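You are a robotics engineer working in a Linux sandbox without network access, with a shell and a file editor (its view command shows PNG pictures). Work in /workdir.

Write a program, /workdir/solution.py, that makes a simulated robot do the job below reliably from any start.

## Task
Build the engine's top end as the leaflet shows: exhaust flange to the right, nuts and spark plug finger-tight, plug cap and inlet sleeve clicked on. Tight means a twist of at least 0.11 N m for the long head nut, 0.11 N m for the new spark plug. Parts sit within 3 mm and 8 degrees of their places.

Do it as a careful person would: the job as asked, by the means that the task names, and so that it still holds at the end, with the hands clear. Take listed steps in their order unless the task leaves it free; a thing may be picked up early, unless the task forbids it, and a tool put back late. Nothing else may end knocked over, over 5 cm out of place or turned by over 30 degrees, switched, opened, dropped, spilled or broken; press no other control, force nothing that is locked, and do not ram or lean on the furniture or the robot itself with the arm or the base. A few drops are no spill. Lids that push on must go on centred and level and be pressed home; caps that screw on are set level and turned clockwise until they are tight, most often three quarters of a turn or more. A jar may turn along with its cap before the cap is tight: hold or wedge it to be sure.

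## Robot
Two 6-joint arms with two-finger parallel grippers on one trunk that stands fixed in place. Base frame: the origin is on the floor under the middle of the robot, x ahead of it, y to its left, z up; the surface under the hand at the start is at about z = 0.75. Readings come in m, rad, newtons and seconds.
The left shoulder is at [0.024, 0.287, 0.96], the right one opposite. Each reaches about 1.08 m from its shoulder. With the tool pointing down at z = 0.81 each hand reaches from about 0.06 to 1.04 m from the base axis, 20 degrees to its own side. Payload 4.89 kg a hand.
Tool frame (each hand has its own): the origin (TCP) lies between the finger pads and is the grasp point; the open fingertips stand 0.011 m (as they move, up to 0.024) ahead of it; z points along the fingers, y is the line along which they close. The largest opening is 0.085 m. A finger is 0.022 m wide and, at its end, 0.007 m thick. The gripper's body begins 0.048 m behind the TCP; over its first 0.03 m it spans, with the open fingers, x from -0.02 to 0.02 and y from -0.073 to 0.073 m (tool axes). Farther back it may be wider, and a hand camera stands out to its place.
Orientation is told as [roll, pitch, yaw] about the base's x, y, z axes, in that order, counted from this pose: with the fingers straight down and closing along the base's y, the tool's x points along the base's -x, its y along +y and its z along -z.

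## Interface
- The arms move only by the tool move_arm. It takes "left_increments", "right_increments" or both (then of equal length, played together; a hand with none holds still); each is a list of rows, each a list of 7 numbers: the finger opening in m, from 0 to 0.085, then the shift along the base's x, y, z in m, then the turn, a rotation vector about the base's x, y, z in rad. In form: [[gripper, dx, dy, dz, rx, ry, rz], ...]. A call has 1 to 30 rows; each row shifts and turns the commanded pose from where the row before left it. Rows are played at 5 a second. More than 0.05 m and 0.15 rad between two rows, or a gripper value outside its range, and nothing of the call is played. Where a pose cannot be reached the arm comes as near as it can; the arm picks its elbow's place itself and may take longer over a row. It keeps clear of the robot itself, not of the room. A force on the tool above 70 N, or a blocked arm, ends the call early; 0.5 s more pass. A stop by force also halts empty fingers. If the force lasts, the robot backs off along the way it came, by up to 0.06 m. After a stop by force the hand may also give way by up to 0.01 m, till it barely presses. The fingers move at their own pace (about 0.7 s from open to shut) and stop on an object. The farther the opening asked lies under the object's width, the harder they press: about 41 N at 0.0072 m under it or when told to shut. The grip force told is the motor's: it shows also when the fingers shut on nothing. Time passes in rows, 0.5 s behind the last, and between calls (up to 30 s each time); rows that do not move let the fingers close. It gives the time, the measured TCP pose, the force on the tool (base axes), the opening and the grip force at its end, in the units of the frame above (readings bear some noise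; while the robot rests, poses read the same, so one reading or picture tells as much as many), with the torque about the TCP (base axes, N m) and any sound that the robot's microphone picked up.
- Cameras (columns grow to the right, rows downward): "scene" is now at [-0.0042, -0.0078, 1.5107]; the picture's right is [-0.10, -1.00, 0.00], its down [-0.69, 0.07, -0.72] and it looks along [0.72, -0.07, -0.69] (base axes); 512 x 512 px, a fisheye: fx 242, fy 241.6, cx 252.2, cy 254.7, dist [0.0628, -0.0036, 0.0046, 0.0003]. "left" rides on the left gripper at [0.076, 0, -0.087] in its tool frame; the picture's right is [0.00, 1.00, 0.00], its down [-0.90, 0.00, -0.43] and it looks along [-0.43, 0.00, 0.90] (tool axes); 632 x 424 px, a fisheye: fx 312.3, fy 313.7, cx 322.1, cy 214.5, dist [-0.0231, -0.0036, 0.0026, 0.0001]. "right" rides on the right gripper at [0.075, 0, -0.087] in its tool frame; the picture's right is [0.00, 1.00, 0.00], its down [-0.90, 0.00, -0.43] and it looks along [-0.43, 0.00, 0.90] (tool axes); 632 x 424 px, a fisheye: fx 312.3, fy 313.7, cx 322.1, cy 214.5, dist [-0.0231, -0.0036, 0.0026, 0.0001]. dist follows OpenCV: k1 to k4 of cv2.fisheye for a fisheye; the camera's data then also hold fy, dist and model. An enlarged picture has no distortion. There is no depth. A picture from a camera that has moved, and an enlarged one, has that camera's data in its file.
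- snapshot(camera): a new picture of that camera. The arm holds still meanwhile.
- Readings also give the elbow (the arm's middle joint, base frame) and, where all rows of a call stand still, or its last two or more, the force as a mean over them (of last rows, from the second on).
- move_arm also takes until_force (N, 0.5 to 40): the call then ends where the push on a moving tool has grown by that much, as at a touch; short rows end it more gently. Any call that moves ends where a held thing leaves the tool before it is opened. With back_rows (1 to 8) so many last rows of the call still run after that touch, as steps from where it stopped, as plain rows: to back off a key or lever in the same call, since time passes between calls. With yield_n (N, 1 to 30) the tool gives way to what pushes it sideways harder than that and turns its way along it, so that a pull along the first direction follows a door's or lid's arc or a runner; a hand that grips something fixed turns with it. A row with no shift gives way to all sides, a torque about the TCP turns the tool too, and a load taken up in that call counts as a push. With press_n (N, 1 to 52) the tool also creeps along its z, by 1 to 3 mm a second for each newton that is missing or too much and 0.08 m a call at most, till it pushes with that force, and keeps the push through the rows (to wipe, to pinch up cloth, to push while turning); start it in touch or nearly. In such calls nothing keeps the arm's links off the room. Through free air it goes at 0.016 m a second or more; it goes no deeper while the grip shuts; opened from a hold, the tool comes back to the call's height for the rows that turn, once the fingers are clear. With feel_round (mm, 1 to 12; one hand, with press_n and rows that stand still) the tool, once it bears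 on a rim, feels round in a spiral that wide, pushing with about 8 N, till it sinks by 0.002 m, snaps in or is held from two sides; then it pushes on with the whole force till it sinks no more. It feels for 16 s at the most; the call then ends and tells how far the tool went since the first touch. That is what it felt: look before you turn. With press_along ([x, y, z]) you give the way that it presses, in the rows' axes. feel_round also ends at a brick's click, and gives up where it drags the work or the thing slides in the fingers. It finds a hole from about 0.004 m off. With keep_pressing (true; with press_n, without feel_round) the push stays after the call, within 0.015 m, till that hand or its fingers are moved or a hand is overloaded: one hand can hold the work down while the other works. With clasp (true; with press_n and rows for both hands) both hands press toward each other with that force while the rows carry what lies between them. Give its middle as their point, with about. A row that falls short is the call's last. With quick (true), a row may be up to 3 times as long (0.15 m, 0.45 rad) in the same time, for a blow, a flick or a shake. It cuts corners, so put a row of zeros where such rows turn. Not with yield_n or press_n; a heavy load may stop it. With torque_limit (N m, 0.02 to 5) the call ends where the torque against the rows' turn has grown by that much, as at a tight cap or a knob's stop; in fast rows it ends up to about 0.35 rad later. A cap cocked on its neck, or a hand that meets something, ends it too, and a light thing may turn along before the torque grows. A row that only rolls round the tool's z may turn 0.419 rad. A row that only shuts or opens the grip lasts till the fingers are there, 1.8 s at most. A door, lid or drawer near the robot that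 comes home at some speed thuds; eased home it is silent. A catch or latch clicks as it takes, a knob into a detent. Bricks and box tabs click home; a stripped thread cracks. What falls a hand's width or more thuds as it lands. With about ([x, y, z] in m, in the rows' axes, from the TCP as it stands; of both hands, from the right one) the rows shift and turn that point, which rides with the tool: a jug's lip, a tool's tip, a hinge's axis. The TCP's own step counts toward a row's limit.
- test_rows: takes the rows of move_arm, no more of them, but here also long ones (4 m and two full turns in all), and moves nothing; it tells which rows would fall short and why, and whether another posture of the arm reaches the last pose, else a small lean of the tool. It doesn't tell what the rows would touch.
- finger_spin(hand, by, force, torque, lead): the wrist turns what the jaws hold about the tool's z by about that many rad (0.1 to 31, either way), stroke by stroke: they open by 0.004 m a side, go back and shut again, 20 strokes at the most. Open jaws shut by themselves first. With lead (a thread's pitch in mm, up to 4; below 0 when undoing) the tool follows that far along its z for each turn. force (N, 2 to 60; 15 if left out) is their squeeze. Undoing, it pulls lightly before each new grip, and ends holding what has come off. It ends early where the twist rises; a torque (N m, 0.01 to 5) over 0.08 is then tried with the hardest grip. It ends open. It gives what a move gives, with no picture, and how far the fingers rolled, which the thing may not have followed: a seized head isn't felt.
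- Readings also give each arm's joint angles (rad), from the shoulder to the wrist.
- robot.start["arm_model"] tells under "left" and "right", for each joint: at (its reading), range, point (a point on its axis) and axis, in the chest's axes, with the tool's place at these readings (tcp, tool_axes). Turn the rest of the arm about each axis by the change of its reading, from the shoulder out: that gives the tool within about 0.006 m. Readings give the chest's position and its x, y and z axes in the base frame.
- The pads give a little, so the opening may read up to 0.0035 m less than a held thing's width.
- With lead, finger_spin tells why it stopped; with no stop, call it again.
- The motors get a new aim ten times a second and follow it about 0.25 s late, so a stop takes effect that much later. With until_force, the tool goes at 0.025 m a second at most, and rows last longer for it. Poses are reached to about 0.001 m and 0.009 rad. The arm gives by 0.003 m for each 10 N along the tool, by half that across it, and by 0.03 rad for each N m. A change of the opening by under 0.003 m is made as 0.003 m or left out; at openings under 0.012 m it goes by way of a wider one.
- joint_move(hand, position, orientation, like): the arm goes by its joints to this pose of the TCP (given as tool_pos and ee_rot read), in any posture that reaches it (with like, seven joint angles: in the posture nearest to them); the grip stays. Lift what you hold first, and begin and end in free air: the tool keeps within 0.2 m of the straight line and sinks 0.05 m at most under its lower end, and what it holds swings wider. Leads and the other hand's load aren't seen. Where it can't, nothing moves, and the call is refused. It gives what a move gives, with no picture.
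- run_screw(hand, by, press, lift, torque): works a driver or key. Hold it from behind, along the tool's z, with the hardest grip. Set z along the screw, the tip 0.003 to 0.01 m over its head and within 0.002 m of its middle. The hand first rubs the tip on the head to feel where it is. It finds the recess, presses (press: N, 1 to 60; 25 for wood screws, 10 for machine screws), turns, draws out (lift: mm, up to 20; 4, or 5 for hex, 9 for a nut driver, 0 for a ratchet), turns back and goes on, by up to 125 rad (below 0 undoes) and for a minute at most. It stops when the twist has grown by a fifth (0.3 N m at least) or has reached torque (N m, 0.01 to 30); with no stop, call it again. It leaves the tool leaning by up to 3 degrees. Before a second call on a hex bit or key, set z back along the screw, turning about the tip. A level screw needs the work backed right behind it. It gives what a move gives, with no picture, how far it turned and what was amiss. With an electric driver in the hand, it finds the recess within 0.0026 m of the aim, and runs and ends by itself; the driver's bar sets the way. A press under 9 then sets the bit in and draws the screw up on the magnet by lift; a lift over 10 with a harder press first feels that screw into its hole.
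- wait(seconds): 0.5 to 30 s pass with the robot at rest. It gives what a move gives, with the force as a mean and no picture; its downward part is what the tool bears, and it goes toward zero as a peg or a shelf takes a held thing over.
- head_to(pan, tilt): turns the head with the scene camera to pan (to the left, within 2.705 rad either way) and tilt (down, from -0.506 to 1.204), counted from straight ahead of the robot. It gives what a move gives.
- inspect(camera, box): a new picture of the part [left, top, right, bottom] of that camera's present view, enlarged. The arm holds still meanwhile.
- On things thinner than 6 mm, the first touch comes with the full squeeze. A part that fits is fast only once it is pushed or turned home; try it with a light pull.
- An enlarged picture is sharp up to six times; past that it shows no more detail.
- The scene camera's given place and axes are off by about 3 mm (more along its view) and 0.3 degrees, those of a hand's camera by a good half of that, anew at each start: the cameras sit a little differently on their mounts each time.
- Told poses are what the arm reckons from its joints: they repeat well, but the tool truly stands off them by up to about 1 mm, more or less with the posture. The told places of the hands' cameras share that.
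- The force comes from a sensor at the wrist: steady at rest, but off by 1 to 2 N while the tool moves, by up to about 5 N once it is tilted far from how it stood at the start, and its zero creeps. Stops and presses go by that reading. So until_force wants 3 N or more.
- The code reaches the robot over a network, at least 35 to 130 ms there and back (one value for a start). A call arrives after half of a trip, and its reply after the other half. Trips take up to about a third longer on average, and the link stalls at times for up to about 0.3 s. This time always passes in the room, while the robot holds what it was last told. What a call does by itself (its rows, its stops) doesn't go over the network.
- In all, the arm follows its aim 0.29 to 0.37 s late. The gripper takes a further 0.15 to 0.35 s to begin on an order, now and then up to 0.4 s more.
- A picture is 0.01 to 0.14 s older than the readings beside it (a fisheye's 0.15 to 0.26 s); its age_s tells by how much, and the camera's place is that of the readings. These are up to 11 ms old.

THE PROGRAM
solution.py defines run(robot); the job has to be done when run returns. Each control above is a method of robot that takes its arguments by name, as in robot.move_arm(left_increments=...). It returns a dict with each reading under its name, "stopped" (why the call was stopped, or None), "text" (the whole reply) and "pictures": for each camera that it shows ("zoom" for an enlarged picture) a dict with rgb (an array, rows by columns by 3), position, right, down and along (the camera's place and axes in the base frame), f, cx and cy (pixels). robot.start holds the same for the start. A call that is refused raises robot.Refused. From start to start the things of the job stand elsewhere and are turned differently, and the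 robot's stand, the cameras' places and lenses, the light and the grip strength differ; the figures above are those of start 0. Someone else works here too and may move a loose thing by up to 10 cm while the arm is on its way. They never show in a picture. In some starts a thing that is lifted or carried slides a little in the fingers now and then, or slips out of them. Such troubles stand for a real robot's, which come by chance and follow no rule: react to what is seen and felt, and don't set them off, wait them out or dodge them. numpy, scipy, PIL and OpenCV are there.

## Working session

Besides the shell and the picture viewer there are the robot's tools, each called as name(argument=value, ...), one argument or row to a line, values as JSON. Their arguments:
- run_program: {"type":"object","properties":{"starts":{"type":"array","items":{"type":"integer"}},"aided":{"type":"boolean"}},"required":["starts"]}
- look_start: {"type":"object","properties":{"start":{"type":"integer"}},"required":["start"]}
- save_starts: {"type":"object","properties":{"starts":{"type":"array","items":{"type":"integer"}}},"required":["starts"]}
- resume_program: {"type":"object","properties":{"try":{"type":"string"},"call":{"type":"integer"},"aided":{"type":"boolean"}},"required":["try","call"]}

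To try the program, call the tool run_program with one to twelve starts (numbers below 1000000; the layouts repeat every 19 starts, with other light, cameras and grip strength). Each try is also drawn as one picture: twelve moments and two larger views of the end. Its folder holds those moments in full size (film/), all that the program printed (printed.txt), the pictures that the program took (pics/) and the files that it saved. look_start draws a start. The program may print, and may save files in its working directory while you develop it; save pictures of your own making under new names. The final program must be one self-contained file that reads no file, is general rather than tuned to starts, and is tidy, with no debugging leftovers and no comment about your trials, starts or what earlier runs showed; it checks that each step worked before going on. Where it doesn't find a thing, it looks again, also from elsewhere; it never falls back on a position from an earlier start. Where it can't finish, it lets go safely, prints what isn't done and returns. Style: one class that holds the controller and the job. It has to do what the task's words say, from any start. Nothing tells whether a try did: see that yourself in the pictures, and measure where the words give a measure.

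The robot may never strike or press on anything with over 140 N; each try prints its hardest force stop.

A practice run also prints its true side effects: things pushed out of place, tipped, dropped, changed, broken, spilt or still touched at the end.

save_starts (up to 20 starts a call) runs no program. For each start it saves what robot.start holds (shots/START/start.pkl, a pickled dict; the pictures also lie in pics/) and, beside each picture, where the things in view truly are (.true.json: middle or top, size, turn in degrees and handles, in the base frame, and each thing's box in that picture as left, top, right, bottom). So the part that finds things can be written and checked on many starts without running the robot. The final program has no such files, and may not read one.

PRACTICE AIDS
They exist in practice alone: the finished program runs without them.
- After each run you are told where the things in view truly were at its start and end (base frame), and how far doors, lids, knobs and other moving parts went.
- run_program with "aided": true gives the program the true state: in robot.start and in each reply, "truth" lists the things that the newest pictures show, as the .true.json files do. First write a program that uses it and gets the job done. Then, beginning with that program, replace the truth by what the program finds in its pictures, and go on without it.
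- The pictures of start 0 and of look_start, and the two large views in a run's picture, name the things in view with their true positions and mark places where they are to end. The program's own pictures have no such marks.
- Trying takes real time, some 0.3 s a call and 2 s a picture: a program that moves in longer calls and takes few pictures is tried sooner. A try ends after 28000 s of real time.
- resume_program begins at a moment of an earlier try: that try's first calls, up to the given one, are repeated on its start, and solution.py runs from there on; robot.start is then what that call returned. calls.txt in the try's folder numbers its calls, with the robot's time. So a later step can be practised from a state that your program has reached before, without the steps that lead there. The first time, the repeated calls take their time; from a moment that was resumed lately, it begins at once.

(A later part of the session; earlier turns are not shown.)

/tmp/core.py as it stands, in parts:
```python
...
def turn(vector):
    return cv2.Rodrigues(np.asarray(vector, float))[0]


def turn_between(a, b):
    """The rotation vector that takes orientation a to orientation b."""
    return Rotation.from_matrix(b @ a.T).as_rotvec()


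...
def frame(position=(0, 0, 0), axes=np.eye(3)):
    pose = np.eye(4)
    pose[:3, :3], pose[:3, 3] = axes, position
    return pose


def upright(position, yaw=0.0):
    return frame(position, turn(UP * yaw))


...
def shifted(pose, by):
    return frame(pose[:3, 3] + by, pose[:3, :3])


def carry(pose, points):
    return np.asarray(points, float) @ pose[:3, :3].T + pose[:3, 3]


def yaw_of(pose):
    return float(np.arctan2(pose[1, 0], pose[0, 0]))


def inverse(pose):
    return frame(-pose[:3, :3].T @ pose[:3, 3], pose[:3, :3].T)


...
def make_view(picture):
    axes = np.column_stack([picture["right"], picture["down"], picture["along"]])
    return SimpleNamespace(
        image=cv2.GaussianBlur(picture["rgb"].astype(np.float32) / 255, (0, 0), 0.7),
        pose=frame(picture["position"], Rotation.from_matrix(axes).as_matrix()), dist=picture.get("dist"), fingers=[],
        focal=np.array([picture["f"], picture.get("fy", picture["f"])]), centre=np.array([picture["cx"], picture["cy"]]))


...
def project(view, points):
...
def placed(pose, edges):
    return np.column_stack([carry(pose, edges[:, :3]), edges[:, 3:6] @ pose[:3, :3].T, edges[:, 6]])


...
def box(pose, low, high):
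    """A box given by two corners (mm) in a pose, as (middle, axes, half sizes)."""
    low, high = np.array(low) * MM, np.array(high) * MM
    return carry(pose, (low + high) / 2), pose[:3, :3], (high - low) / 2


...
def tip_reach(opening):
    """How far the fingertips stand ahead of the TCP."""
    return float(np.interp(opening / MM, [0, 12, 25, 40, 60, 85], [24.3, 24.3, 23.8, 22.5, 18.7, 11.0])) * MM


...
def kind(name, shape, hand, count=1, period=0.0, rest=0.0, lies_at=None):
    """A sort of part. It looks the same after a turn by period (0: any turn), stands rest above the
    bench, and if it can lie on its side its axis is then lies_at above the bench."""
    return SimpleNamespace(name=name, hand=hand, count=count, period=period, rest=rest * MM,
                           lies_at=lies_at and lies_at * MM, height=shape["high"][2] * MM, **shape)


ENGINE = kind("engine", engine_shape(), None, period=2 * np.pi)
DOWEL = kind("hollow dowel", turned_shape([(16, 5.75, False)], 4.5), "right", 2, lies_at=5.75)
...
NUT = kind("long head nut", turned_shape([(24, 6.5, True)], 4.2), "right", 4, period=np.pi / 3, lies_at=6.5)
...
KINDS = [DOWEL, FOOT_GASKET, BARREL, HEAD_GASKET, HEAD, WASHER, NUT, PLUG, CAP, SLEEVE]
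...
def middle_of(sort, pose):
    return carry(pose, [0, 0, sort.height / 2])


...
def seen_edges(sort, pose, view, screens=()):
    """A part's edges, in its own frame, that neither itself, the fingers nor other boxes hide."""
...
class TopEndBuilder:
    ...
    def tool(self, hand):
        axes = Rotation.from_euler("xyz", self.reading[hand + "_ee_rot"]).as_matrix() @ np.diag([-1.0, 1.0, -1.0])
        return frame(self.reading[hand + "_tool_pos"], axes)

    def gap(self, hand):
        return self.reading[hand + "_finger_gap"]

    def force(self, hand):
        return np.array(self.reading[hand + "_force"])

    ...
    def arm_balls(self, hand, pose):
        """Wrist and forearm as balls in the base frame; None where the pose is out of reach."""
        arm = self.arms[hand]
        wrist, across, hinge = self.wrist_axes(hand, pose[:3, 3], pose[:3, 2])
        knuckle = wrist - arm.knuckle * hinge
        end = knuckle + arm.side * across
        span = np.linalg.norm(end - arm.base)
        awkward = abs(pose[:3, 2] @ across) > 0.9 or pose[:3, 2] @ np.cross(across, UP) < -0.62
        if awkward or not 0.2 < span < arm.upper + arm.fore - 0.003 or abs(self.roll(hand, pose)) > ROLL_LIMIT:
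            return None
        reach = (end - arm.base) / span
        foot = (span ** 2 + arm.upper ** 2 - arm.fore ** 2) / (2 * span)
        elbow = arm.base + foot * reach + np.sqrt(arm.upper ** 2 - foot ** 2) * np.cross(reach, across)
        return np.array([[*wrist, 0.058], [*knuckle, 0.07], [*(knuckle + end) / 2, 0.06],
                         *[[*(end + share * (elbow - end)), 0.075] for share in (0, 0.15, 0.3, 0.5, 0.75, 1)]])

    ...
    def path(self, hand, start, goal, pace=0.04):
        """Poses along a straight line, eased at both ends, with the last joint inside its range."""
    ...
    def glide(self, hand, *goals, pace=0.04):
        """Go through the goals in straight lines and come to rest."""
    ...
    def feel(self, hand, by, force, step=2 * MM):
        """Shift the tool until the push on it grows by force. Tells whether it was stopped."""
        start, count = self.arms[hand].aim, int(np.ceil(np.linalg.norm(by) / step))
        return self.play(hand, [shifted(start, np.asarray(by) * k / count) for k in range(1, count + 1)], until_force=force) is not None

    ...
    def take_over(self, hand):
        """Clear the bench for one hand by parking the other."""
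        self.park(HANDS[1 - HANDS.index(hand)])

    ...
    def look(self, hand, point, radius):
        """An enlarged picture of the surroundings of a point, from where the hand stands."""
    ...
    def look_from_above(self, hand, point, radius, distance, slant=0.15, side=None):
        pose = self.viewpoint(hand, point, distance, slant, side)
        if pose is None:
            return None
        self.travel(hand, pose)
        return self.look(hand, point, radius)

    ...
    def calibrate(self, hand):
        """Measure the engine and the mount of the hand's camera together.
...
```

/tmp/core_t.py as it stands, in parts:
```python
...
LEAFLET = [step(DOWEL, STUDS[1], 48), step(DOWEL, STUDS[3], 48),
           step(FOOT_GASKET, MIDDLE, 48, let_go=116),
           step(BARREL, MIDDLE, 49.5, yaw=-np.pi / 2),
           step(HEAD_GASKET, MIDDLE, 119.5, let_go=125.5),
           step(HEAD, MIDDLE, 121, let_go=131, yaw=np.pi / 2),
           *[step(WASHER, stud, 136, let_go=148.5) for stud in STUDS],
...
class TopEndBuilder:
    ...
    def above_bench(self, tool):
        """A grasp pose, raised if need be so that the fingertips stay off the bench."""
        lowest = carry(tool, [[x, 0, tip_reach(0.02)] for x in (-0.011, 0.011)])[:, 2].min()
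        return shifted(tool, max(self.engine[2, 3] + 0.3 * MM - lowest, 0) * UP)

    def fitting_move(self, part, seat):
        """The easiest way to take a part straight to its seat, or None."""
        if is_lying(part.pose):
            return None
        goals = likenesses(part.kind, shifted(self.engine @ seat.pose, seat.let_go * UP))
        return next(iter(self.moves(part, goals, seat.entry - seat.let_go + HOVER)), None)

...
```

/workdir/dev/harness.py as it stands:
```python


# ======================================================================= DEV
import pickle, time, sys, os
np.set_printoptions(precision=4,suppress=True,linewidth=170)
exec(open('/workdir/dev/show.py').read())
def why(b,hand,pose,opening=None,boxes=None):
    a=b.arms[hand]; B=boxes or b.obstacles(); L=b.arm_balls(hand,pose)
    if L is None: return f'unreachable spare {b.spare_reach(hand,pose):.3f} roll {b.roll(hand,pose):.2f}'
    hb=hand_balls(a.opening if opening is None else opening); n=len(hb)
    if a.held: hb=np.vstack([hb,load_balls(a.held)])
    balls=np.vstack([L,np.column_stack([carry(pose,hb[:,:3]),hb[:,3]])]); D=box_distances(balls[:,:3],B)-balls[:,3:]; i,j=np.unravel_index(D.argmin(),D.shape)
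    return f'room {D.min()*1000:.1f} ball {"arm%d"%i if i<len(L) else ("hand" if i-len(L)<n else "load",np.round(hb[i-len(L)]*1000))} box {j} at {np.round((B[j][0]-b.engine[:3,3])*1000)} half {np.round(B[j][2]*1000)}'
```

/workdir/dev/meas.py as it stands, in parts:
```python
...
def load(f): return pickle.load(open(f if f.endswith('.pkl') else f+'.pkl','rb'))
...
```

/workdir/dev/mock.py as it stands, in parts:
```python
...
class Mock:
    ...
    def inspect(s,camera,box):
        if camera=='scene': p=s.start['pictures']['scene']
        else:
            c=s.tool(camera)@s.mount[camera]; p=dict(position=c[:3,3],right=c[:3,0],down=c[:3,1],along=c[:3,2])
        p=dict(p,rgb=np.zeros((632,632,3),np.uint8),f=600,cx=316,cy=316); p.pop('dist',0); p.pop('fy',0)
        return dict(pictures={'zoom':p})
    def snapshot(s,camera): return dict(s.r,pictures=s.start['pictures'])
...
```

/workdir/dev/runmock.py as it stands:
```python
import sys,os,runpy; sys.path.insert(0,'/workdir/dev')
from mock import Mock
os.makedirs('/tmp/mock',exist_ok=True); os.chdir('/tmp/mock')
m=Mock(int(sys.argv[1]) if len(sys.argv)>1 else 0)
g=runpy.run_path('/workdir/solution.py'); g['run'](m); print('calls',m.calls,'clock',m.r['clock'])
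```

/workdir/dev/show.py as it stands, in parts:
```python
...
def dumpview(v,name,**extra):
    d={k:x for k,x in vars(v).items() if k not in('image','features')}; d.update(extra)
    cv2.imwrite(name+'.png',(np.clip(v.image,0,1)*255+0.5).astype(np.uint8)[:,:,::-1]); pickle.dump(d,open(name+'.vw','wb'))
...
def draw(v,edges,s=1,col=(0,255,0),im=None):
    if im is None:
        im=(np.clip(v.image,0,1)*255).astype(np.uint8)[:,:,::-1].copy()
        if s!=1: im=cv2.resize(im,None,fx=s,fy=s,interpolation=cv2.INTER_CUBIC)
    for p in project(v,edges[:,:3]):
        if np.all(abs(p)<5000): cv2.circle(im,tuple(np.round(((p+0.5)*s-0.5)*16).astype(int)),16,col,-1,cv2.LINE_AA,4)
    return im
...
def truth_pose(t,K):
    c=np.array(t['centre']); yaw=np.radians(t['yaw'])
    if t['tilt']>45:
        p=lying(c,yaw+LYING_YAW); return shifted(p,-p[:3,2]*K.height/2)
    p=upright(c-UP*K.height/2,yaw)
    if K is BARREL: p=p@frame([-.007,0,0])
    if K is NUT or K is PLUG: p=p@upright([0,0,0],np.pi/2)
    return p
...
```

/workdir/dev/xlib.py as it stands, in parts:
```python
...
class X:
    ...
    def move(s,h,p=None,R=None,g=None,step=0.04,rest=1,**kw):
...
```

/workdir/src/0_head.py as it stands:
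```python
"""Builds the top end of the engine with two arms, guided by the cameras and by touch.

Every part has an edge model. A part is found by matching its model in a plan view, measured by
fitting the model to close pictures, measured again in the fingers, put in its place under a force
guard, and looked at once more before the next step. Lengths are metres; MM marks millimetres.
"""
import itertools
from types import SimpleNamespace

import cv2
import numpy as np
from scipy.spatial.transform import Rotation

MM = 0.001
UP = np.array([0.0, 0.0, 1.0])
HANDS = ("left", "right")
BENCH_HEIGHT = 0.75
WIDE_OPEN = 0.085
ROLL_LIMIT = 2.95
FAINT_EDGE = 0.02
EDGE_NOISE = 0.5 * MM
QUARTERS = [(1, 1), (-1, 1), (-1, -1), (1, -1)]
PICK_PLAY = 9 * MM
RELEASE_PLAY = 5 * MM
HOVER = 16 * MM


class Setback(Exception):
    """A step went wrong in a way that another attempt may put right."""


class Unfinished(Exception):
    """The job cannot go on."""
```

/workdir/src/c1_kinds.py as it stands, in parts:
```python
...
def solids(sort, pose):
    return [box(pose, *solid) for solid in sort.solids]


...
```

```bash
cd /workdir && cat > src/g_handle.py <<'E'

    # ------------------------------------------------------------ picking up and setting down

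    def look_at(self, hand, sort, pose):
        return self.look(hand, middle_of(sort, pose), max(1.25 * sort.radius, 0.025))

    def measure(self, hand, sort, pose, views, spread):
        pose, quality = fit_part(sort, pose, views, spread)
        if quality < FAIR_FIT:
            raise Setback(f"the {sort.name} is not where it was seen")
        return pose

    def pick(self, part, move):
        hand, grip, sort = move.hand, move.grip, part.kind
        arm, pose = self.arms[hand], move.start
        self.take_over(hand)
        arm.opening = grip.width + PICK_PLAY
        above = self.look_from_above(hand, middle_of(sort, pose), 1.25 * sort.radius + 0.015, 0.16 + sort.radius,
                                     0.05, yaw_of(pose @ grip.tool))
        views = [above] if above else []
        if above:
            part.pose = pose = self.measure(hand, sort, pose, views, [2 * MM, 2 * MM, 0.5 * MM, 0, 0, 0.06])
        self.travel(hand, self.hover_over(pose @ grip.tool, sort, pose))
        views.append(self.look_at(hand, sort, pose))
        part.pose = pose = self.measure(hand, sort, pose, views[-1:], [1.5 * MM, 1.5 * MM, 0.5 * MM, 0, 0, 0.03])
        part.pose = pose = self.measure(hand, sort, pose, views, [0.7 * MM, 0.7 * MM, 1.0 * MM, 0, 0, 0.02])
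        grasp = self.above_bench(pose @ grip.tool)
        self.glide(hand, self.hover_over(grasp, sort, pose, 3 * MM), pace=0.015)
        if self.feel(hand, (grasp - arm.aim)[:3, 3], 6, 4 * MM):
            if (self.tool(hand) - grasp)[2, 3] > 2 * MM:
                raise Setback(f"a finger came down on something beside the {sort.name}")
            self.glide(hand, shifted(arm.aim, 0.9 * MM * UP))
        else:
            self.play(hand, [arm.aim] * 2)
        self.set_jaws(hand, grip.width - sort.squeeze - 2 * MM * (sort is NUT))
        if abs(self.gap(hand) - grip.width) > 3.5 * MM:
            raise Setback(f"the fingers did not close on the {sort.name}")
        self.loose = [other for other in self.loose if other is not part]
        arm.held = SimpleNamespace(kind=sort, home=pose, width=self.gap(hand), grip=inverse(self.tool(hand)) @ pose)
        self.glide(hand, shifted(arm.aim, 0.028 * UP), pace=0.012)
        self.check_grip(hand)

    def hover_over(self, grasp, sort, pose, margin=0.012):
        """The grasp pose, raised until the fingertips clear the part's top by a margin."""
        top = max(middle[2] + abs(axes[2]) @ half for middle, axes, half, _ in solids(sort, pose))
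        lowest = carry(grasp, [[x, 0, tip_reach(0.02)] for x in (-0.011, 0.011)])[:, 2].min()
        return shifted(grasp, (top + margin - lowest) * UP)

    def check_grip(self, hand, view=None):
        """Measure how the held part sits in the fingers."""
        held = self.arms[hand].held
        if abs(self.gap(hand) - held.width) > 2.5 * MM:
            raise Setback(f"the {held.kind.name} has left the fingers")
        view = view or self.look_at(hand, held.kind, self.tool(hand) @ held.grip)
        wide = held.kind.radius > 0.04
        spread = np.array([0.7, 0.7 if wide else 0.2, 1.5, 30 if wide else 2, 40, 10 if wide else 2]) * MM
        for looser in (1, 3):
            pose, quality = fit_part(held.kind, view.tool @ held.grip, [view], looser * spread, axes=view.tool[:3, :3])
            if quality >= FAIR_FIT:
                held.grip = inverse(view.tool) @ pose
                return
        raise Setback(f"the {held.kind.name} cannot be made out in the fingers")

    def holding_at(self, hand, pose, rise=0.0):
        """The tool pose that holds the part rise above a pose."""
        return shifted(pose, rise * UP) @ inverse(self.arms[hand].held.grip)

    def release(self, hand, rise):
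        arm = self.arms[hand]
        self.set_jaws(hand, arm.held.width + RELEASE_PLAY)
        arm.held = None
        self.glide(hand, shifted(arm.aim, rise * UP), pace=0.015)

    def set_down(self, hand, pose):
        """Stand the held part on the bench, or on whatever it came from, and let go."""
        arm = self.arms[hand]
        sort = arm.held.kind
        self.travel(hand, self.holding_at(hand, pose, 0.028))
        self.check_grip(hand)
        self.glide(hand, self.holding_at(hand, pose, 5 * MM), pace=0.012)
        if not self.feel(hand, -9 * MM * UP, 3, 1 * MM):
            raise Setback(f"the {sort.name} met no support")
        self.glide(hand, shifted(arm.aim, 0.8 * MM * UP))
        part = SimpleNamespace(kind=sort, pose=pose)
        self.release(hand, (self.hover_over(arm.aim, sort, pose) - arm.aim)[2, 3])
        self.loose.append(part)
        return part

    # ------------------------------------------------------------ fitting

    def line_up(self, hand, seat, goal):
        """Hold the part just over the way into its seat. Gives the seat as this hand finds it."""
        arm = self.arms[hand]
        rise = seat.entry + HOVER
        self.travel(hand, self.holding_at(hand, arm.engine @ goal, rise))
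        middle = carry(arm.engine @ goal, [0, 0, seat.entry])
        view = self.look(hand, middle + 0.01 * UP, max(0.05, 1.3 * seat.kind.radius))
        self.check_grip(hand, view)
        screens = [] if seat.kind.height < 2 * MM else solids(seat.kind, view.tool @ arm.held.grip)
        screens += [b for part in self.fitted if part.kind.height > 0.02 for b in solids(part.kind, part.pose)]
        engine, quality = fit_part(ENGINE, arm.engine, [view], [0.7 * MM, 0.7 * MM, 0.2 * MM, 0, 0, 0.001], screens=screens)
        pose = (engine if quality >= FAIR_FIT else arm.engine) @ goal
        self.settle(hand, self.holding_at(hand, pose, seat.entry + 2.5 * MM))
        return pose

    def height_over(self, hand, pose):
        """How high the held part is above a pose."""
        return (self.tool(hand) @ self.arms[hand].held.grip - pose)[2, 3]

    def lower(self, hand, seat, pose):
        """Take the held part down to where the hand lets go, feeling round wherever it catches."""
        arm = self.arms[hand]
        for _ in range(4):
            before = self.height_over(hand, pose)
            self.feel(hand, (seat.let_go - before - (seat.let_go == 0) * 3 * MM) * UP, 5, 3 * MM)
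            if self.height_over(hand, pose) < seat.let_go + 1.5 * MM:
                return True
            if seat.kind.height < 2 * MM:
                return False
            self.play(hand, [arm.aim] * 3, press_n=8, feel_round=3, press_along=[0, 0, -1])
            if self.height_over(hand, pose) < seat.let_go + 1.5 * MM:
                return True
            if self.height_over(hand, pose) > before - 4 * MM:
                return False
        return False
E
python3 - <<'E'
p='/workdir/src/0_head.py'; s=open(p).read()
s=s.replace("EDGE_NOISE = 0.5 * MM\n","EDGE_NOISE = 0.5 * MM\nFAIR_FIT = 0.3\n"); open(p,'w').write(s)
p='/workdir/src/d_control.py'; s=open(p).read()
s=s.replace("awkward = abs(pose[:3, 2] @ across) > 0.9 or pose[:3, 2] @ np.cross(across, UP) < -0.62","awkward = pose[2, 2] > -0.25 or abs(pose[:3, 2] @ across) > 0.9 or pose[:3, 2] @ np.cross(across, UP) < -0.62"); open(p,'w').write(s)
E
cat > dev/xbase.py <<'E'
sys.path.insert(0,'/workdir')
_fit_part=fit_part
LOG=SimpleNamespace(n=0,tag='')
def fit_part(sort,pose,views,spread,axes=np.eye(3),screens=()):
    p,q=_fit_part(sort,pose,views,spread,axes,screens); v=views[-1]; LOG.n+=1
    name=f"{LOG.n:03d}_{sort.name.split()[-1]}_{sys._getframe(1).f_code.co_name}"
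    print(f"    fit {name} q {q:.2f} shift {np.round(axes.T@(middle_of(sort,p)-middle_of(sort,pose))*1000,2)} turn {np.round(np.degrees(axes.T@turn_between(pose[:3,:3],p[:3,:3])),1)}")
    e=seen_edges(sort,p,v,screens)
    if len(e): cv2.imwrite(name+'_fit.jpg',draw(v,placed(p,e)))
    dumpview(v,name,fit=dict(kind=sort.name,start=pose,end=p,spread=spread,axes=axes,screens=list(screens)))
    return p,q
class Spy:
    def __init__(s,robot): s._r=robot; s.start=robot.start; s.Refused=robot.Refused; s.n=0
    def __getattr__(s,name):
        f=getattr(s._r,name)
        def g(**k):
            s.n+=1; return f(**k)
        return g
class X(TopEndBuilder):
    def __init__(s,robot,state=None):
        robot=Spy(robot); byname={k.name:k for k in KINDS}
        if state:
            st=pickle.load(open(state,'rb')); robot.n=st.pop('calls'); s.__dict__.update(st); s.robot=robot; s.reading=robot.start
            for p in s.loose+s.fitted+[a.held for a in s.arms.values() if a.held]: p.kind=byname[p.kind]
            return
        super().__init__(robot)
        s.engine=E=upright([0.7745,-0.0693,0.75])
        foot=np.array([[0.941,-0.171,.75],[0.98,0.25,.75]]); d=foot[1]-foot[0]
        L=upright(foot.mean(0),np.arctan2(d[1],d[0])-np.pi/2)@frame((0,0,0),turn([0,np.radians(29),0]))
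        s.fixtures=[box(E,*c) for c in [((-192,-660,-50),(410,452,0)),((-600,-775,-750),(600,-675,1500)),((430,-700,-750),(530,1200,1500)),((-35,460,-750),(450,1500,1500)),
           ((-144,290,0),(85,378,3)),((-144,308,0),(85,316,12)),((-144,352,0),(85,360,12)),((-143,-164,0),(35,-134,3)),((-143,-156,0),(35,-142,12)),((-134,-361,0),(-94,-321,20))]]+[box(L,(0,-212,0),(5,212,304))]
        import json
        T=json.load(open('/workdir/shots/0/pics/000_scene.true.json'))['things']
        s.loose=[SimpleNamespace(kind=byname[t['name']],pose=truth_pose(t,byname[t['name']])) for t in T]
        for p in s.loose:
            if p.kind.height<.002: p.pose=upright(p.pose[:3,3],0)
    def save(s,name):
        st={k:v for k,v in s.__dict__.items() if k not in('robot','reading')}; st['calls']=s.robot.n
        cp=lambda p:SimpleNamespace(**{**vars(p),'kind':p.kind.name})
        st['loose']=[cp(p) for p in s.loose]; st['fitted']=[cp(p) for p in s.fitted]
        st['arms']={h:SimpleNamespace(**{**vars(a),'held':a.held and cp(a.held)}) for h,a in s.arms.items()}
        pickle.dump(st,open(name+'.state','wb')); print('STATE',name,'call',s.robot.n,'clock',s.reading['clock'])
    def say(s,hand,what):
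        r=s.reading; t=s.tool(hand); a=s.arms[hand]
        txt=' | '.join(l for l in r.get('text','').split('\n') if not l.startswith(('left','right','clock','chest','head')))
        part=f" part {np.round(((t@a.held.grip)[:3,3]-s.engine[:3,3])*1000,1)}" if a.held else ''
        print(f"{r['clock']:6.1f} #{s.robot.n} {what}: tcp {np.round((t[:3,3]-s.engine[:3,3])*1000,1)}{part} F {np.round(s.force(hand),1)} M {np.round(r[hand+'_moment'],2)} gap {s.gap(hand)*1000:.1f}/{r[hand+'_finger_force']} {txt}")
    def play(s,hand,poses,**o):
        r=super().play(hand,poses,**o)
        if o or r: s.say(hand,str(o))
        return r
    def set_jaws(s,hand,o): super().set_jaws(hand,o); s.say(hand,f'jaws {o*1000:.1f}')
    def settle(s,hand,g): super().settle(hand,g); s.say(hand,f'settled miss {np.round((s.tool(hand)-g)[:3,3]*1000,2)}')
    def shot(s,hand,point,radius,name):
        v=s.look(hand,np.array(point),radius); LOG.n+=1; dumpview(v,f'{LOG.n:03d}_{name}'); return v
    def scene_shot(s,name,point=None,half=40):
        if not hasattr(s,'sc'): s.sc=make_view(s.robot.snapshot(camera='scene')['pictures']['scene'])
        u,v=project(s.sc,carry(s.engine,[0,0,.11]) if point is None else point)
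        v=make_view(s.robot.inspect(camera='scene',box=[int(u-half),int(v-half),int(u+half),int(v+half)])['pictures']['zoom']); LOG.n+=1; dumpview(v,f'{LOG.n:03d}_{name}')
    def travel(s,hand,goal):
        try: super().travel(hand,goal)
        except Setback: print('TRAVEL FAIL',why(s,hand,s.arms[hand].aim),'->',why(s,hand,goal)); raise
    def parts(s,K): return [p for p in s.loose if p.kind is K]
    def fetch(s,seat,part=None):
        part=part or s.parts(seat.kind)[0]; print('=====',seat.kind.name)
        m=s.fitting_move(part,seat); s.pick(part,m)
        return m.hand,shifted(inverse(s.engine)@m.goal,-seat.let_go*UP)
    def simple(s,seat):
        h,goal=s.fetch(seat)
        for k in range(3):
            pose=s.line_up(h,seat,goal); ok=s.lower(h,seat,pose); print('  lowered',ok,round(s.height_over(h,pose)*1000,1))
            try: s.check_grip(h)
            except Setback as e: print(e)
            if ok: break
            s.glide(h,s.holding_at(h,pose,seat.entry+HOVER),pace=.015)
        s.release(h,seat.entry-s.height_over(h,pose)+.02+seat.kind.height*(seat.kind is DOWEL)); s.fitted.append(SimpleNamespace(kind=seat.kind,pose=s.engine@seat.pose))
        s.scene_shot('done'); s.save(f'n{len(s.fitted)}')
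E
cat > dev/x4.py <<'E'
def run(robot):
    x=X(robot)
    for h in HANDS: print('cal',x.calibrate(h),x.arms[h].engine[:3,3],x.arms[h].correction[:3,3]*1000)
    x.save('cal')
    for seat in LEAFLET[:7]: x.simple(seat)
E
cat > build.sh <<'E'
#!/bin/bash
# build.sh            -> final solution.py
# build.sh dev/x.py   -> solution.py = sources + dev harness + xbase + x.py
cd /workdir
cat src/*.py > /tmp/core.py
if [ -n "$1" ]; then cat /tmp/core.py dev/harness.py dev/xbase.py "$1" > solution.py; else cp /tmp/core.py solution.py; fi
python3 -m py_compile solution.py && wc -l solution.py
E
./build.sh dev/x4.py && sed 's/^FAIR_FIT = .*/FAIR_FIT = -1/; s/> 3.5 \* MM:/> 35 * MM:/' -i solution.py && python3 dev/runmock.py | grep -v '  fit' | cut -c1-170 | tail -40; ./build.sh dev/x4.py
```

```text
1175 solution.py
 135.1 #66 {'until_force': 6}: tcp [ -8.2 334.3  32.2] F [0. 0. 0.] M [0. 0. 0.] gap 26.8/0.2 
 137.1 #68 jaws 14.8: tcp [ -8.2 334.3  32.2] F [0. 0. 0.] M [0. 0. 0.] gap 14.8/0.2 
 148.3 #74 settled miss [0. 0. 0.]: tcp [  0.   38.7 175.4] part [  0.    0.  155.5] F [0. 0. 0.] M [0. 0. 0.] gap 14.8/0.2 
 151.6 #75 {'until_force': 5}: tcp [  0.   38.7 135.9] part [  0.   0. 116.] F [0. 0. 0.] M [0. 0. 0.] gap 14.8/0.2 
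  lowered True 68.0
 152.7 #77 jaws 19.8: tcp [  0.   38.7 135.9] part [  0.   0. 116.] F [0. 0. 0.] M [0. 0. 0.] gap 19.8/0.2 
STATE n3 call 79 clock 154.59999999999994
===== cylinder barrel
 161.6 #85 {'until_force': 6}: tcp [-51.1 216.7  84.7] F [0. 0. 0.] M [0. 0. 0.] gap 34.7/0.2 
 163.6 #87 jaws 17.7: tcp [-51.1 216.7  84.7] F [0. 0. 0.] M [0. 0. 0.] gap 17.7/0.2 
 171.3 #92 settled miss [0. 0. 0.]: tcp [  0.   39.2 240.2] part [ -0.    0.  155.5] F [0. 0. 0.] M [0. 0. 0.] gap 17.7/0.2 
 179.7 #94 {'until_force': 5}: tcp [  0.   39.2 131.2] part [-0.   0.  46.5] F [0. 0. 0.] M [0. 0. 0.] gap 17.7/0.2 
  lowered True -3.0
 180.8 #96 jaws 22.7: tcp [  0.   39.2 131.2] part [-0.   0.  46.5] F [0. 0. 0.] M [0. 0. 0.] gap 22.7/0.2 
STATE n4 call 98 clock 184.09999999999994
===== copper head gasket
 192.5 #104 {'until_force': 6}: tcp [-56.7 334.3  32.3] F [0. 0. 0.] M [0. 0. 0.] gap 27.4/0.2 
 194.5 #106 jaws 15.4: tcp [-56.7 334.3  32.3] F [0. 0. 0.] M [0. 0. 0.] gap 15.4/0.2 
 204.5 #112 settled miss [0. 0. 0.]: tcp [ -0.   35.8 175.6] part [  0.    0.  155.5] F [0. 0. 0.] M [0. 0. 0.] gap 15.4/0.2 
 207.2 #113 {'until_force': 5}: tcp [ -0.   35.8 145.6] part [  0.    0.  125.5] F [0. 0. 0.] M [0. 0. 0.] gap 15.4/0.2 
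  lowered True 6.0
 208.3 #115 jaws 20.4: tcp [ -0.   35.8 145.6] part [  0.    0.  125.5] F [0. 0. 0.] M [0. 0. 0.] gap 20.4/0.2 
STATE n5 call 117 clock 209.9999999999999
===== cylinder head
 219.6 #123 {'until_force': 6}: tcp [ 90.8 202.5  41.2] F [0. 0. 0.] M [0. 0. 0.] gap 41.4/0.2 
 221.6 #125 jaws 24.4: tcp [ 90.8 202.5  41.2] F [0. 0. 0.] M [0. 0. 0.] gap 24.4/0.2 
 232.2 #131 settled miss [0. 0. 0.]: tcp [-30.    0.  196.7] part [  0.   -0.  155.5] F [0. 0. 0.] M [0. 0. 0.] gap 24.4/0.2 
 234.5 #132 {'until_force': 5}: tcp [-30.    0.  172.2] part [  0.  -0. 131.] F [0. 0. 0.] M [0. 0. 0.] gap 24.4/0.2 
  lowered True 10.0
 235.6 #134 jaws 29.4: tcp [-30.    0.  172.2] part [  0.  -0. 131.] F [0. 0. 0.] M [0. 0. 0.] gap 29.4/0.2 
STATE n6 call 136 clock 237.29999999999987
===== head washer
 248.8 #143 {'until_force': 6}: tcp [ -24.5 -148.7   34.8] F [0. 0. 0.] M [0. 0. 0.] gap 28.0/0.0 
 250.8 #145 jaws 11.0: tcp [ -24.5 -148.7   34.8] F [0. 0. 0.] M [0. 0. 0.] gap 11.0/0.0 
 258.1 #150 settled miss [0. 0. 0.]: tcp [ 37.4  37.4 178.5] part [ 32.5  32.5 155.5] F [0. 0. 0.] M [0. 0. 0.] gap 11.0/0.0 
 259.2 #151 {'until_force': 5}: tcp [ 37.4  37.4 171.5] part [ 32.5  32.5 148.5] F [0. 0. 0.] M [0. 0. 0.] gap 11.0/0.0 
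  lowered True 12.5
 260.3 #153 jaws 16.0: tcp [ 37.4  37.4 171.5] part [ 32.5  32.5 148.5] F [0. 0. 0.] M [0. 0. 0.] gap 16.0/0.0 
STATE n7 call 155 clock 261.59999999999997
calls 104 clock 261.59999999999997
1175 solution.py
```

run_program(
  starts=[0],
)

```text
start 0: the program ran to its end; ended at 368 s after 184 calls; force stops 0; side effects: none; picture: runs/012_start0/film.png
truly, at the start (base frame, m): green foot gasket middle [0.805, 0.265, 0.763], turned -90.0 degrees; cylinder barrel middle [0.687, 0.119, 0.785], turned -142.0 degrees; copper head gasket middle [0.682, 0.265, 0.763], turned -90.0 degrees; cylinder head middle [0.855, 0.105, 0.765], turned 160.0 degrees; hollow dowel middle [0.664, -0.312, 0.758], turned -89.0 degrees; hollow dowel middle [0.685, -0.345, 0.758], turned 71.0 degrees; head washer middle [0.743, -0.218, 0.763], turned -90.0 degrees; head washer middle [0.651, -0.218, 0.763], turned -90.0 degrees; head washer middle [0.697, -0.218, 0.763], turned -90.0 degrees; head washer middle [0.789, -0.218, 0.763], turned -90.0 degrees; long head nut middle [0.622, -0.158, 0.756], turned 84.0 degrees; long head nut middle [0.646, -0.271, 0.756], turned 130.0 degrees; long head nut middle [0.85, -0.34, 0.756], turned 0.0 degrees; long head nut middle [0.819, -0.275, 0.756], turned 53.0 degrees; new spark plug middle [0.683, -0.541, 0.76], turned -117.0 degrees; red plug cap middle [0.788, -0.367, 0.76], turned -49.0 degrees
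truly, at the end (base frame, m): green foot gasket middle [0.775, -0.071, 0.799], turned -180.0 degrees; cylinder barrel middle [0.775, -0.077, 0.834], turned -90.0 degrees; copper head gasket middle [0.775, -0.069, 0.87], turned 0.0 degrees; cylinder head middle [0.775, -0.07, 0.886], turned -90.0 degrees; hollow dowel middle [0.743, -0.038, 0.806], turned 67.0 degrees; hollow dowel middle [0.807, -0.103, 0.806], turned -1.0 degrees; head washer middle [0.808, -0.037, 0.888], turned -45.0 degrees; head washer middle [0.651, -0.218, 0.763], turned -90.0 degrees; head washer middle [0.697, -0.218, 0.763], turned -90.0 degrees; head washer middle [0.789, -0.218, 0.763], turned -90.0 degrees; long head nut middle [0.622, -0.158, 0.756], turned 84.0 degrees; long head nut middle [0.646, -0.271, 0.756], turned 130.0 degrees; long head nut middle [0.85, -0.34, 0.756], turned 0.0 degrees; long head nut middle [0.819, -0.275, 0.756], turned 53.0 degrees; new spark plug middle [0.683, -0.541, 0.76], turned -117.0 degrees; red plug cap middle [0.783, -0.446, 0.76], turned -140.0 degrees
0. ]
    fit 048_head_check_grip q 0.73 shift [-0.14  0.21 -0.03] turn [ 0.1  0.  -0.1]
    fit 049_engine_line_up q 0.09 shift [-0.05 -0.41 -0.01] turn [-0. -0.  0.]
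 317.3 #156 settled miss [-0.13 -0.09 -0.15]: tcp [-29.9  -0.2 197.2] part [ -0.5  -0.1 155.7] F [-0.6 -0.7 -4.3] M [0.13 0.04 0.01] gap 32.4/40.6 
 319.4 #157 {'until_force': 5}: tcp [-29.1   0.  181.9] part [  0.3   0.1 140.4] F [ 0.8 -1.8 -4.7] M [0.11 0.   0.05] gap 32.4/40.8 stopped in row 8 (left hand): the force on the tool changed by as much as was asked; the commanded pose now lies on the row's line, as far along as the tool got
 324.0 #158 {'press_n': 8, 'feel_round': 3, 'press_along': [0, 0, -1]}: tcp [-29.7  -0.6 167.2] part [  1.   -0.3 126.6] F [ 0.  -2.  -1.9] M [0.17 0.   0.02] gap 32.4/40.9 the left tool went since the first touch: [-0.0002, -0.0004, -0.0109] | stopped in row 3 (left hand): it sank and bears again, or is held from two sides; the commanded pose is now the measured one
  lowered True 5.2
    fit 050_head_check_grip q 0.59 shift [-0.75 -0.24  3.85] turn [0.2 2.  0. ]
 330.5 #160 jaws 37.4: tcp [-29.7  -0.5 167.2] part [  1.2  -0.5 122.7] F [-0.6 -1.1  0. ] M [ 0.19 -0.09  0.  ] gap 33.6/0.0 
STATE n6 call 162 clock 332.6
===== head washer
    fit 052_washer_measure q 0.81 shift [ 0.01  0.64 -0.04] turn [0.  0.  0.4]
    fit 053_washer_measure q 0.87 shift [-0.01 -0.3  -0.01] turn [ 0. -0. -0.]
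    fit 054_washer_measure q 0.82 shift [-0.2   0.01  0.34] turn [ 0.   0.  -0.1]
 346.9 #169 {'until_force': 6}: tcp [ -24.9 -148.4   35.5] F [ 0.2 -0.1  0.1] M [0.03 0.01 0.01] gap 27.6/0.1 
 349.8 #171 jaws 11.0: tcp [ -25.  -148.5   34.6] F [ 0.2 -0.1  0.4] M [0.03 0.01 0.01] gap 18.8/29.4 
    fit 055_washer_check_grip q 0.91 shift [-0.26  0.13 -0.15] turn [-0.   0.8  0. ]
    fit 056_washer_check_grip q 0.79 shift [ 0.03 -0.07  0.1 ] turn [ 0.  -0.7 -0. ]
    fit 057_engine_line_up q 0.21 shift [0.73 0.13 0.02] turn [-0.  0.  0.]
 363.2 #179 settled miss [ 0.03 -0.02  0.07]: tcp [ 37.   37.  178.4] part [ 32.2  32.8 155.9] F [ 0.  -0.3 -0.3] M [ 0.04 -0.02  0.  ] gap 18.8/29.4 
 364.6 #180 {'until_force': 5}: tcp [ 37.3  37.1 171.4] part [ 32.5  32.9 148.9] F [ 1.1 -0.2 -0.3] M [0.   0.01 0.03] gap 18.8/29.4 
  lowered True 12.5
    fit 058_washer_check_grip q 0.82 shift [-0.03 -0.01 -0.43] turn [ 0.  -1.1 -0. ]
 366.4 #182 jaws 23.8: tcp [ 37.3  37.1 171.4] part [ 32.6  32.9 149.3] F [-0.2 -0.1  0.1] M [ 0.01 -0.02  0.03] gap 24.0/0.0 
STATE n7 call 184 clock 367.9
```

```bash
cd /workdir && sed 's/stopped in row/stop/; s/the force on the tool changed by as much as was asked; the commanded pose now lies on the row.s line, as far along as the tool got/FORCE/; s/; the commanded pose is now the measured one//' runs/012_start0/printed.txt | cut -c1-250 | head -125; head -5 runs/012_start0/calls.txt; ls runs/012_start0 | grep line_up_fit
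```

```text
cal 0.8523905277252197 [ 0.7742 -0.0693  0.7504] [-0.6808  3.794  -1.0516]
cal 0.9008060097694397 [ 0.7743 -0.0692  0.7504] [0.2131 1.5704 3.1003]
STATE cal call 16 clock 43.8
===== hollow dowel
    fit 001_dowel_measure q 0.87 shift [-0.92  0.22 -0.08] turn [ 0.   0.  -0.2]
    fit 002_dowel_measure q 0.79 shift [-0.08  0.58 -0.08] turn [ 0. -0. -0.]
    fit 003_dowel_measure q 0.76 shift [ 0.1  -0.57 -0.47] turn [ 0.  -0.  -0.1]
  59.7 #23 {'until_force': 6}: tcp [-106.6 -251.5   28.9] F [ 0.8 -0.5  0.8] M [0.04 0.04 0.05] gap 20.4/0.1 
  62.8 #25 jaws 3.5: tcp [-106.6 -251.5   28.9] F [ 0.6 -0.3  1. ] M [0.01 0.01 0.06] gap 11.6/33.3 
    fit 004_dowel_check_grip q 0.79 shift [-0.26 -0.05 -0.75] turn [-0.   0.1 -0. ]
    fit 005_dowel_check_grip q 0.77 shift [-0.12 -0.09  0.  ] turn [0.  0.4 0. ]
    fit 006_engine_line_up q 0.49 shift [ 0.26  0.47 -0.06] turn [ 0.  0. -0.]
  81.9 #34 settled miss [0.89 0.1  0.1 ]: tcp [-33.7  42.3 185. ] part [-31.5  33.  155.9] F [-0.2  0.5 -1.1] M [-0.16 -0.01 -0.01] gap 11.6/33.4 
  91.0 #36 {'until_force': 5}: tcp [-34.6  41.7  76.9] part [-32.4  32.4  47.8] F [-1.   1.2 -0.2] M [-0.26 -0.1   0.03] gap 11.6/33.1 stop 7 (right hand): FORCE
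  lowered True -0.5
    fit 007_dowel_check_grip q 0.55 shift [-0.24 -0.02 -0.58] turn [ 0.  -0.7  0. ]
  93.0 #38 jaws 16.6: tcp [-34.5  41.7  76.8] part [-32.5  32.9  48.2] F [-0.4  0.6 -0.2] M [-0.13 -0.03  0.02] gap 16.4/0.1 
STATE n1 call 41 clock 97.0
===== hollow dowel
    fit 009_dowel_measure q 0.88 shift [ 0.35  0.83 -0.1 ] turn [0. 0. 1.]
    fit 010_dowel_measure q 0.84 shift [-0.84  0.06 -0.07] turn [ 0.  0. -0.]
    fit 011_dowel_measure q 0.69 shift [ 0.87  0.01 -0.37] turn [ 0.  -0.   0.1]
 109.9 #47 {'until_force': 6}: tcp [ -78.4 -274.6   29.1] F [ 0.6 -0.1  0.8] M [ 0.02 -0.02  0.03] gap 20.4/0.0 
 112.7 #49 jaws 3.5: tcp [ -78.4 -274.6   29.3] F [ 0.2 -0.1  1.1] M [ 0.03 -0.09  0.02] gap 11.6/29.8 
    fit 012_dowel_check_grip q 0.54 shift [-0.5   0.06 -1.25] turn [ 0.  -0.5  0. ]
    fit 013_dowel_check_grip q 0.40 shift [-0.57  0.1  -1.87] turn [ 0.  -0.2  0. ]
    fit 014_engine_line_up q 0.35 shift [-0.24 -0.16 -0.08] turn [ 0. -0. -0.]
 129.4 #58 settled miss [ 0.05  0.3  -0.08]: tcp [ 34.9 -40.4 183.1] part [ 32.  -32.3 155.7] F [0.7 0.3 0. ] M [-0.01  0.08  0.08] gap 11.6/30.3 
 130.6 #59 {'until_force': 5}: tcp [ 34.9 -40.5 182.6] part [ 32.  -32.4 155.2] F [ 0.9 -0.1  0.7] M [0.02 0.08 0.08] gap 11.6/29.3 stop 3 (right hand): FORCE
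 141.8 #60 {'press_n': 8, 'feel_round': 3, 'press_along': [0, 0, -1]}: tcp [ 35.5 -43.4 102.4] part [ 32.8 -35.4  75. ] F [1.2 0.2 0.5] M [-0.01  0.11  0.11] gap 11.6/30.0 the right tool went since the first touch: [0.0006, -0.0029, -0.0801]
 144.6 #61 {'until_force': 5}: tcp [ 35.5 -43.7  77. ] part [ 32.8 -35.6  49.6] F [1.  0.5 1. ] M [-0.01  0.06  0.08] gap 11.6/30.0 stop 10 (right hand): FORCE
  lowered True 1.3
    fit 015_dowel_check_grip q 0.39 shift [ 0.07 -0.01  0.15] turn [0.  0.3 0. ]
 146.5 #63 jaws 16.6: tcp [ 35.5 -43.6  77. ] part [ 32.7 -35.4  49.5] F [0.6 0.3 0.5] M [-0.05  0.02  0.05] gap 16.8/0.1 
STATE n2 call 65 clock 150.2
===== green foot gasket
    fit 017_gasket_measure q 0.99 shift [-1.85  1.42 -0.13] turn [-0. -0. -0.]
    fit 018_gasket_measure q 0.92 shift [1.33 0.06 0.38] turn [ 0. -0.  0.]
    fit 019_gasket_measure q 0.67 shift [-1.32 -0.05 -0.29] turn [-0. -0. -0.]
 170.6 #73 {'until_force': 6}: tcp [ -9.6 335.1  31.8] F [-0.4 -0.9  0.5] M [ 0.13 -0.05  0.02] gap 27.2/0.0 
 173.5 #75 jaws 14.8: tcp [ -9.5 335.1  31.9] F [-0.3 -1.   0.4] M [ 0.16 -0.03  0.02] gap 17.6/17.0 
    fit 020_gasket_check_grip q 0.88 shift [ 0.71 -0.2  -0.12] turn [ 0.1 -0.1 -0.1]
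    fit 021_gasket_check_grip q 0.86 shift [ 0.09  0.32 -0.02] turn [-0.2 -0.1 -0.1]
    fit 022_engine_line_up q 0.29 shift [ 1.17 -0.4   0.02] turn [-0. -0.  0.]
 190.2 #83 settled miss [ 0.15 -0.09  0.18]: tcp [  0.2  38.  175.6] part [ -0.2  -0.1 156.2] F [-0.8 -0.9 -0.3] M [ 0.14 -0.12  0.  ] gap 17.6/17.5 
 193.8 #84 {'until_force': 5}: tcp [  0.5  38.1 135.9] part [  0.1  -0.  116.5] F [-1.  -0.3  0.4] M [ 0.07 -0.14  0.01] gap 17.6/17.6 
  lowered True 68.1
    fit 023_gasket_check_grip q 0.77 shift [ 0.02 -0.1  -0.02] turn [-0.   0.2  0. ]
 195.8 #86 jaws 22.6: tcp [  0.4  38.1 135.9] part [ -0.   -0.1 116.5] F [-0.8 -0.5  0.4] M [ 0.08 -0.12  0.01] gap 22.4/0.0 
STATE n3 call 88 clock 197.9
===== cylinder barrel
    fit 025_barrel_measure q 1.00 shift [-0.36 -0.27  0.4 ] turn [ 0.  -0.  -0.4]
    fit 026_barrel_measure q 0.78 shift [ 0.15  0.07 -0.39] turn [ 0. -0. -0.]
    fit 027_barrel_measure q 0.87 shift [-0.13 -0.04  0.3 ] turn [-0.  0.  0.]
 207.2 #94 {'until_force': 6}: tcp [-50.9 215.6  85.4] F [-0.4 -0.8  0. ] M [ 0.13 -0.06  0.  ] gap 34.4/0.0 
 210.1 #96 jaws 17.7: tcp [-50.8 215.9  85.5] F [0.6 0.7 0. ] M [ 0.13 -0.12 -0.11] gap 26.0/33.6 
    fit 028_barrel_check_grip q 0.79 shift [-0.64  1.05  1.52] turn [-1.8 -0.3 -0.9]
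    fit 029_barrel_check_grip q 0.82 shift [-0.01  0.47  0.77] turn [-0.7 -0.2 -0. ]
    fit 030_engine_line_up q 0.62 shift [ 1.07 -0.24 -0.01] turn [ 0. -0.  0.]
 224.2 #104 settled miss [-0.02 -0.02  0.48]: tcp [  1.8  39.9 242.1] part [  1.4  -0.1 156.3] F [-0.7 -0.8 -9.8] M [ 0.51 -0.1   0.  ] gap 26.0/32.9 
 233.2 #106 {'until_force': 5}: tcp [  1.9  40.  135.2] part [ 1.5 -0.9 49.8] F [-0.4 -0.8 -8.2] M [ 0.31 -0.08  0.01] gap 26.0/33.5 stop 7 (left hand): FORCE
  lowered True -0.0
    fit 031_barrel_check_grip q 0.71 shift [0.17 0.34 0.34] turn [-0.6  0.3  0.3]
 235.0 #108 jaws 31.0: tcp [  1.9  39.8 135.4] part [ 1.1  0.5 49.2] F [-0.9 -0.8  0.1] M [ 0.13 -0.12  0.  ] gap 31.6/0.0 
STATE n4 call 110 clock 238.5
===== copper head gasket
    fit 033_gasket_measure q 1.00 shift [-1.13 -0.81  0.06] turn [-0. -0.  0.]
    fit 034_gasket_measure q 0.97 shift [ 0.    0.42 -0.13] turn [-0.  -0.  -0.1]
    fit 035_gasket_measure q 0.87 shift [-0.01 -0.38 -0.11] turn [-0.   0.   0.1]
 249.5 #116 {'until_force': 6}: tcp [-57.9 333.   32. ] F [-0.3 -0.9  1. ] M [ 0.15 -0.04  0.01] gap 27.6/0.1 
 252.2 #118 jaws 15.4: tcp [-57.8 333.   32.2] F [-0.8 -1.2  1. ] M [ 0.22 -0.08  0.03] gap 18.4/18.0 
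    fit 036_gasket_check_grip q 0.89 shift [-0.05  0.12  0.36] turn [ 0.1 -0.  -0.7]
    fit 037_gasket_check_grip q 0.89 shift [-0.15 -0.19 -0.07] turn [ 0.1 -0.2 -0.1]
    fit 038_engine_line_up q 0.03 shift [0.23 0.03 0.01] turn [ 0.  0. -0.]
 266.0 #125 settled miss [ 0.09 -0.08  0.07]: tcp [  0.7  35.8 176.5] part [ -0.3   0.  155.9] F [-0.2 -0.9  0.1] M [ 0.17 -0.03  0.  ] gap 18.4/17.4 
 268.6 #126 {'until_force': 5}: tcp [  0.8  35.6 155.9] part [ -0.2  -0.2 135.3] F [-0.2 -0.6  1.4] M [ 0.11 -0.09  0.02] gap 18.4/18.1 stop 10 (left hand): FORCE
  lowered False 15.4
    fit 039_gasket_check_grip q 0.79 shift [-0.12  0.17 -0.25] turn [ 0.3  0.  -0. ]
    fit 040_gasket_check_grip q 0.87 shift [-0.13 -0.02  0.51] turn [-1.1  0.5 -0. ]
    fit 041_engine_line_up q 0.04 shift [0.13 0.13 0.  ] turn [-0.  0.  0.]
 277.7 #134 settled miss [ 0.48 -0.1  -0.12]: tcp [  0.7  35.9 176.1] part [  0.2  -0.1 155.9] F [-0.6 -0.4 -0.5] M [ 0.1  -0.09  0.  ] gap 18.4/17.7 
 280.8 #135 {'until_force': 5}: tcp [  1.1  35.9 146.6] part [  0.6  -0.1 126.4] F [-0.4 -0.9 -0.3] M [ 0.16 -0.06  0.01] gap 18.4/18.2 
  lowered True 6.5
    fit 042_gasket_check_grip q 0.80 shift [0.16 0.04 0.04] turn [-0.   0.2  0.1]
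 282.6 #137 jaws 23.4: tcp [  1.1  35.9 146.6] part [  0.5  -0.1 126.4] F [-0.5 -0.6  0.4] M [ 0.09 -0.08  0.  ] gap 23.2/0.1 
STATE n5 call 139 clock 284.5
===== cylinder head
    fit 044_head_measure q 0.70 shift [-1.8  -0.65  1.11] turn [-0.  -0.  -0.3]
    fit 045_head_measure q 0.74 shift [-0.16 -0.17  0.31] turn [-0. -0. -0.]
    fit 046_head_measure q 0.71 shift [0.11 0.13 0.14] turn [-0. -0.  0.]
 296.6 #145 {'until_force': 6}: tcp [ 89.  201.8  42.6] F [-0.6 -0.8  0.4] M [ 0.14 -0.09  0.01] gap 41.2/0.0 
 300.2 #147 jaws 24.4: tcp [ 89.  201.8  42.9] F [-2.  -0.4  0.4] M [-0.03 -0.25 -0.06] gap 32.4/40.4 
    fit 047_head_check_grip q 0.73 shift [ 0.7  -0.08  0.12] turn [ 0.1 -0.  -0. ]
    fit 048_head_check_grip q 0.73 shift [-0.14  0.21 -0.03] turn [ 0.1  0.  -0.1]
    fit 049_engine_line_up q 0.09 shift [-0.05 -0.41 -0.01] turn [-0. -0.  0.]
 317.3 #156 settled miss [-0.13 -0.09 -0.15]: tcp [-29.9  -0.2 197.2] part [ -0.5  -0.1 155.7] F [-0.6 -0.7 -4.3] M [0.13 0.04 0.01] gap 32.4/40.6 
 319.4 #157 {'until_force': 5}: tcp [-29.1   0.  181.9] part [  0.3   0.1 140.4] F [ 0.8 -1.8 -4.7] M [0.11 0.   0.05] gap 32.4/40.8 stop 8 (left hand): FORCE
 324.0 #158 {'press_n': 8, 'feel_round': 3, 'press_along': [0, 0, -1]}: tcp [-29.7  -0.6 167.2] part [  1.   -0.3 126.6] F [ 0.  -2.  -1.9] M [0.17 0.   0.02] gap 32.4/40.9 the left tool went since the first touch: [-0.0002, -0.0004, -0.0109] | stop 
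  lowered True 5.2
    fit 050_head_check_grip q 0.59 shift [-0.75 -0.24  3.85] turn [0.2 2.  0. ]
 330.5 #160 jaws 37.4: tcp [-29.7  -0.5 167.2] part [  1.2  -0.5 122.7] F [-0.6 -1.1  0. ] M [ 0.19 -0.09  0.  ] gap 33.6/0.0 
STATE n6 call 162 clock 332.6
===== head washer
    fit 052_washer_measure q 0.81 shift [ 0.01  0.64 -0.04] turn [0.  0.  0.4]
    fit 053_washer_measure q 0.87 shift [-0.01 -0.3  -0.01] turn [ 0. -0. -0.]
    fit 054_washer_measure q 0.82 shift [-0.2   0.01  0.34] turn [ 0.   0.  -0.1]
 346.9 #169 {'until_force': 6}: tcp [ -24.9 -148.4   35.5] F [ 0.2 -0.1  0.1] M [0.03 0.01 0.01] gap 27.6/0.1 
 349.8 #171 jaws 11.0: tcp [ -25.  -148.5   34.6] F [ 0.2 -0.1  0.4] M [0.03 0.01 0.01] gap 18.8/29.4 
    fit 055_washer_check_grip q 0.91 shift [-0.26  0.13 -0.15] turn [-0.   0.8  0. ]
    fit 056_washer_check_grip q 0.79 shift [ 0.03 -0.07  0.1 ] turn [ 0.  -0.7 -0. ]
    fit 057_engine_line_up q 0.21 shift [0.73 0.13 0.02] turn [-0.  0.  0.]
 363.2 #179 settled miss [ 0.03 -0.02  0.07]: tcp [ 37.   37.  178.4] part [ 32.2  32.8 155.9] F [ 0.  -0.3 -0.3] M [ 0.04 -0.02  0.  ] gap 18.8/29.4 
 364.6 #180 {'until_force': 5}: tcp [ 37.3  37.1 171.4] part [ 32.5  32.9 148.9] F [ 1.1 -0.2 -0.3] M [0.   0.01 0.03] gap 18.8/29.4 
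  lowered True 12.5
    fit 058_washer_check_grip q 0.82 shift [-0.03 -0.01 -0.43] turn [ 0.  -1.1 -0. ]
 366.4 #182 jaws 23.8: tcp [ 37.3  37.1 171.4] part [ 32.6  32.9 149.3] F [-0.2 -0.1  0.1] M [ 0.01 -0.02  0.03] gap 24.0/0.0 
STATE n7 call 184 clock 367.9
1 2.4 s move_arm
2 8.6 s move_arm
3 8.6 s inspect
4 14.2 s move_arm
5 14.3 s inspect
006_engine_line_up_fit.jpg
014_engine_line_up_fit.jpg
022_engine_line_up_fit.jpg
030_engine_line_up_fit.jpg
038_engine_line_up_fit.jpg
041_engine_line_up_fit.jpg
049_engine_line_up_fit.jpg
057_engine_line_up_fit.jpg
```

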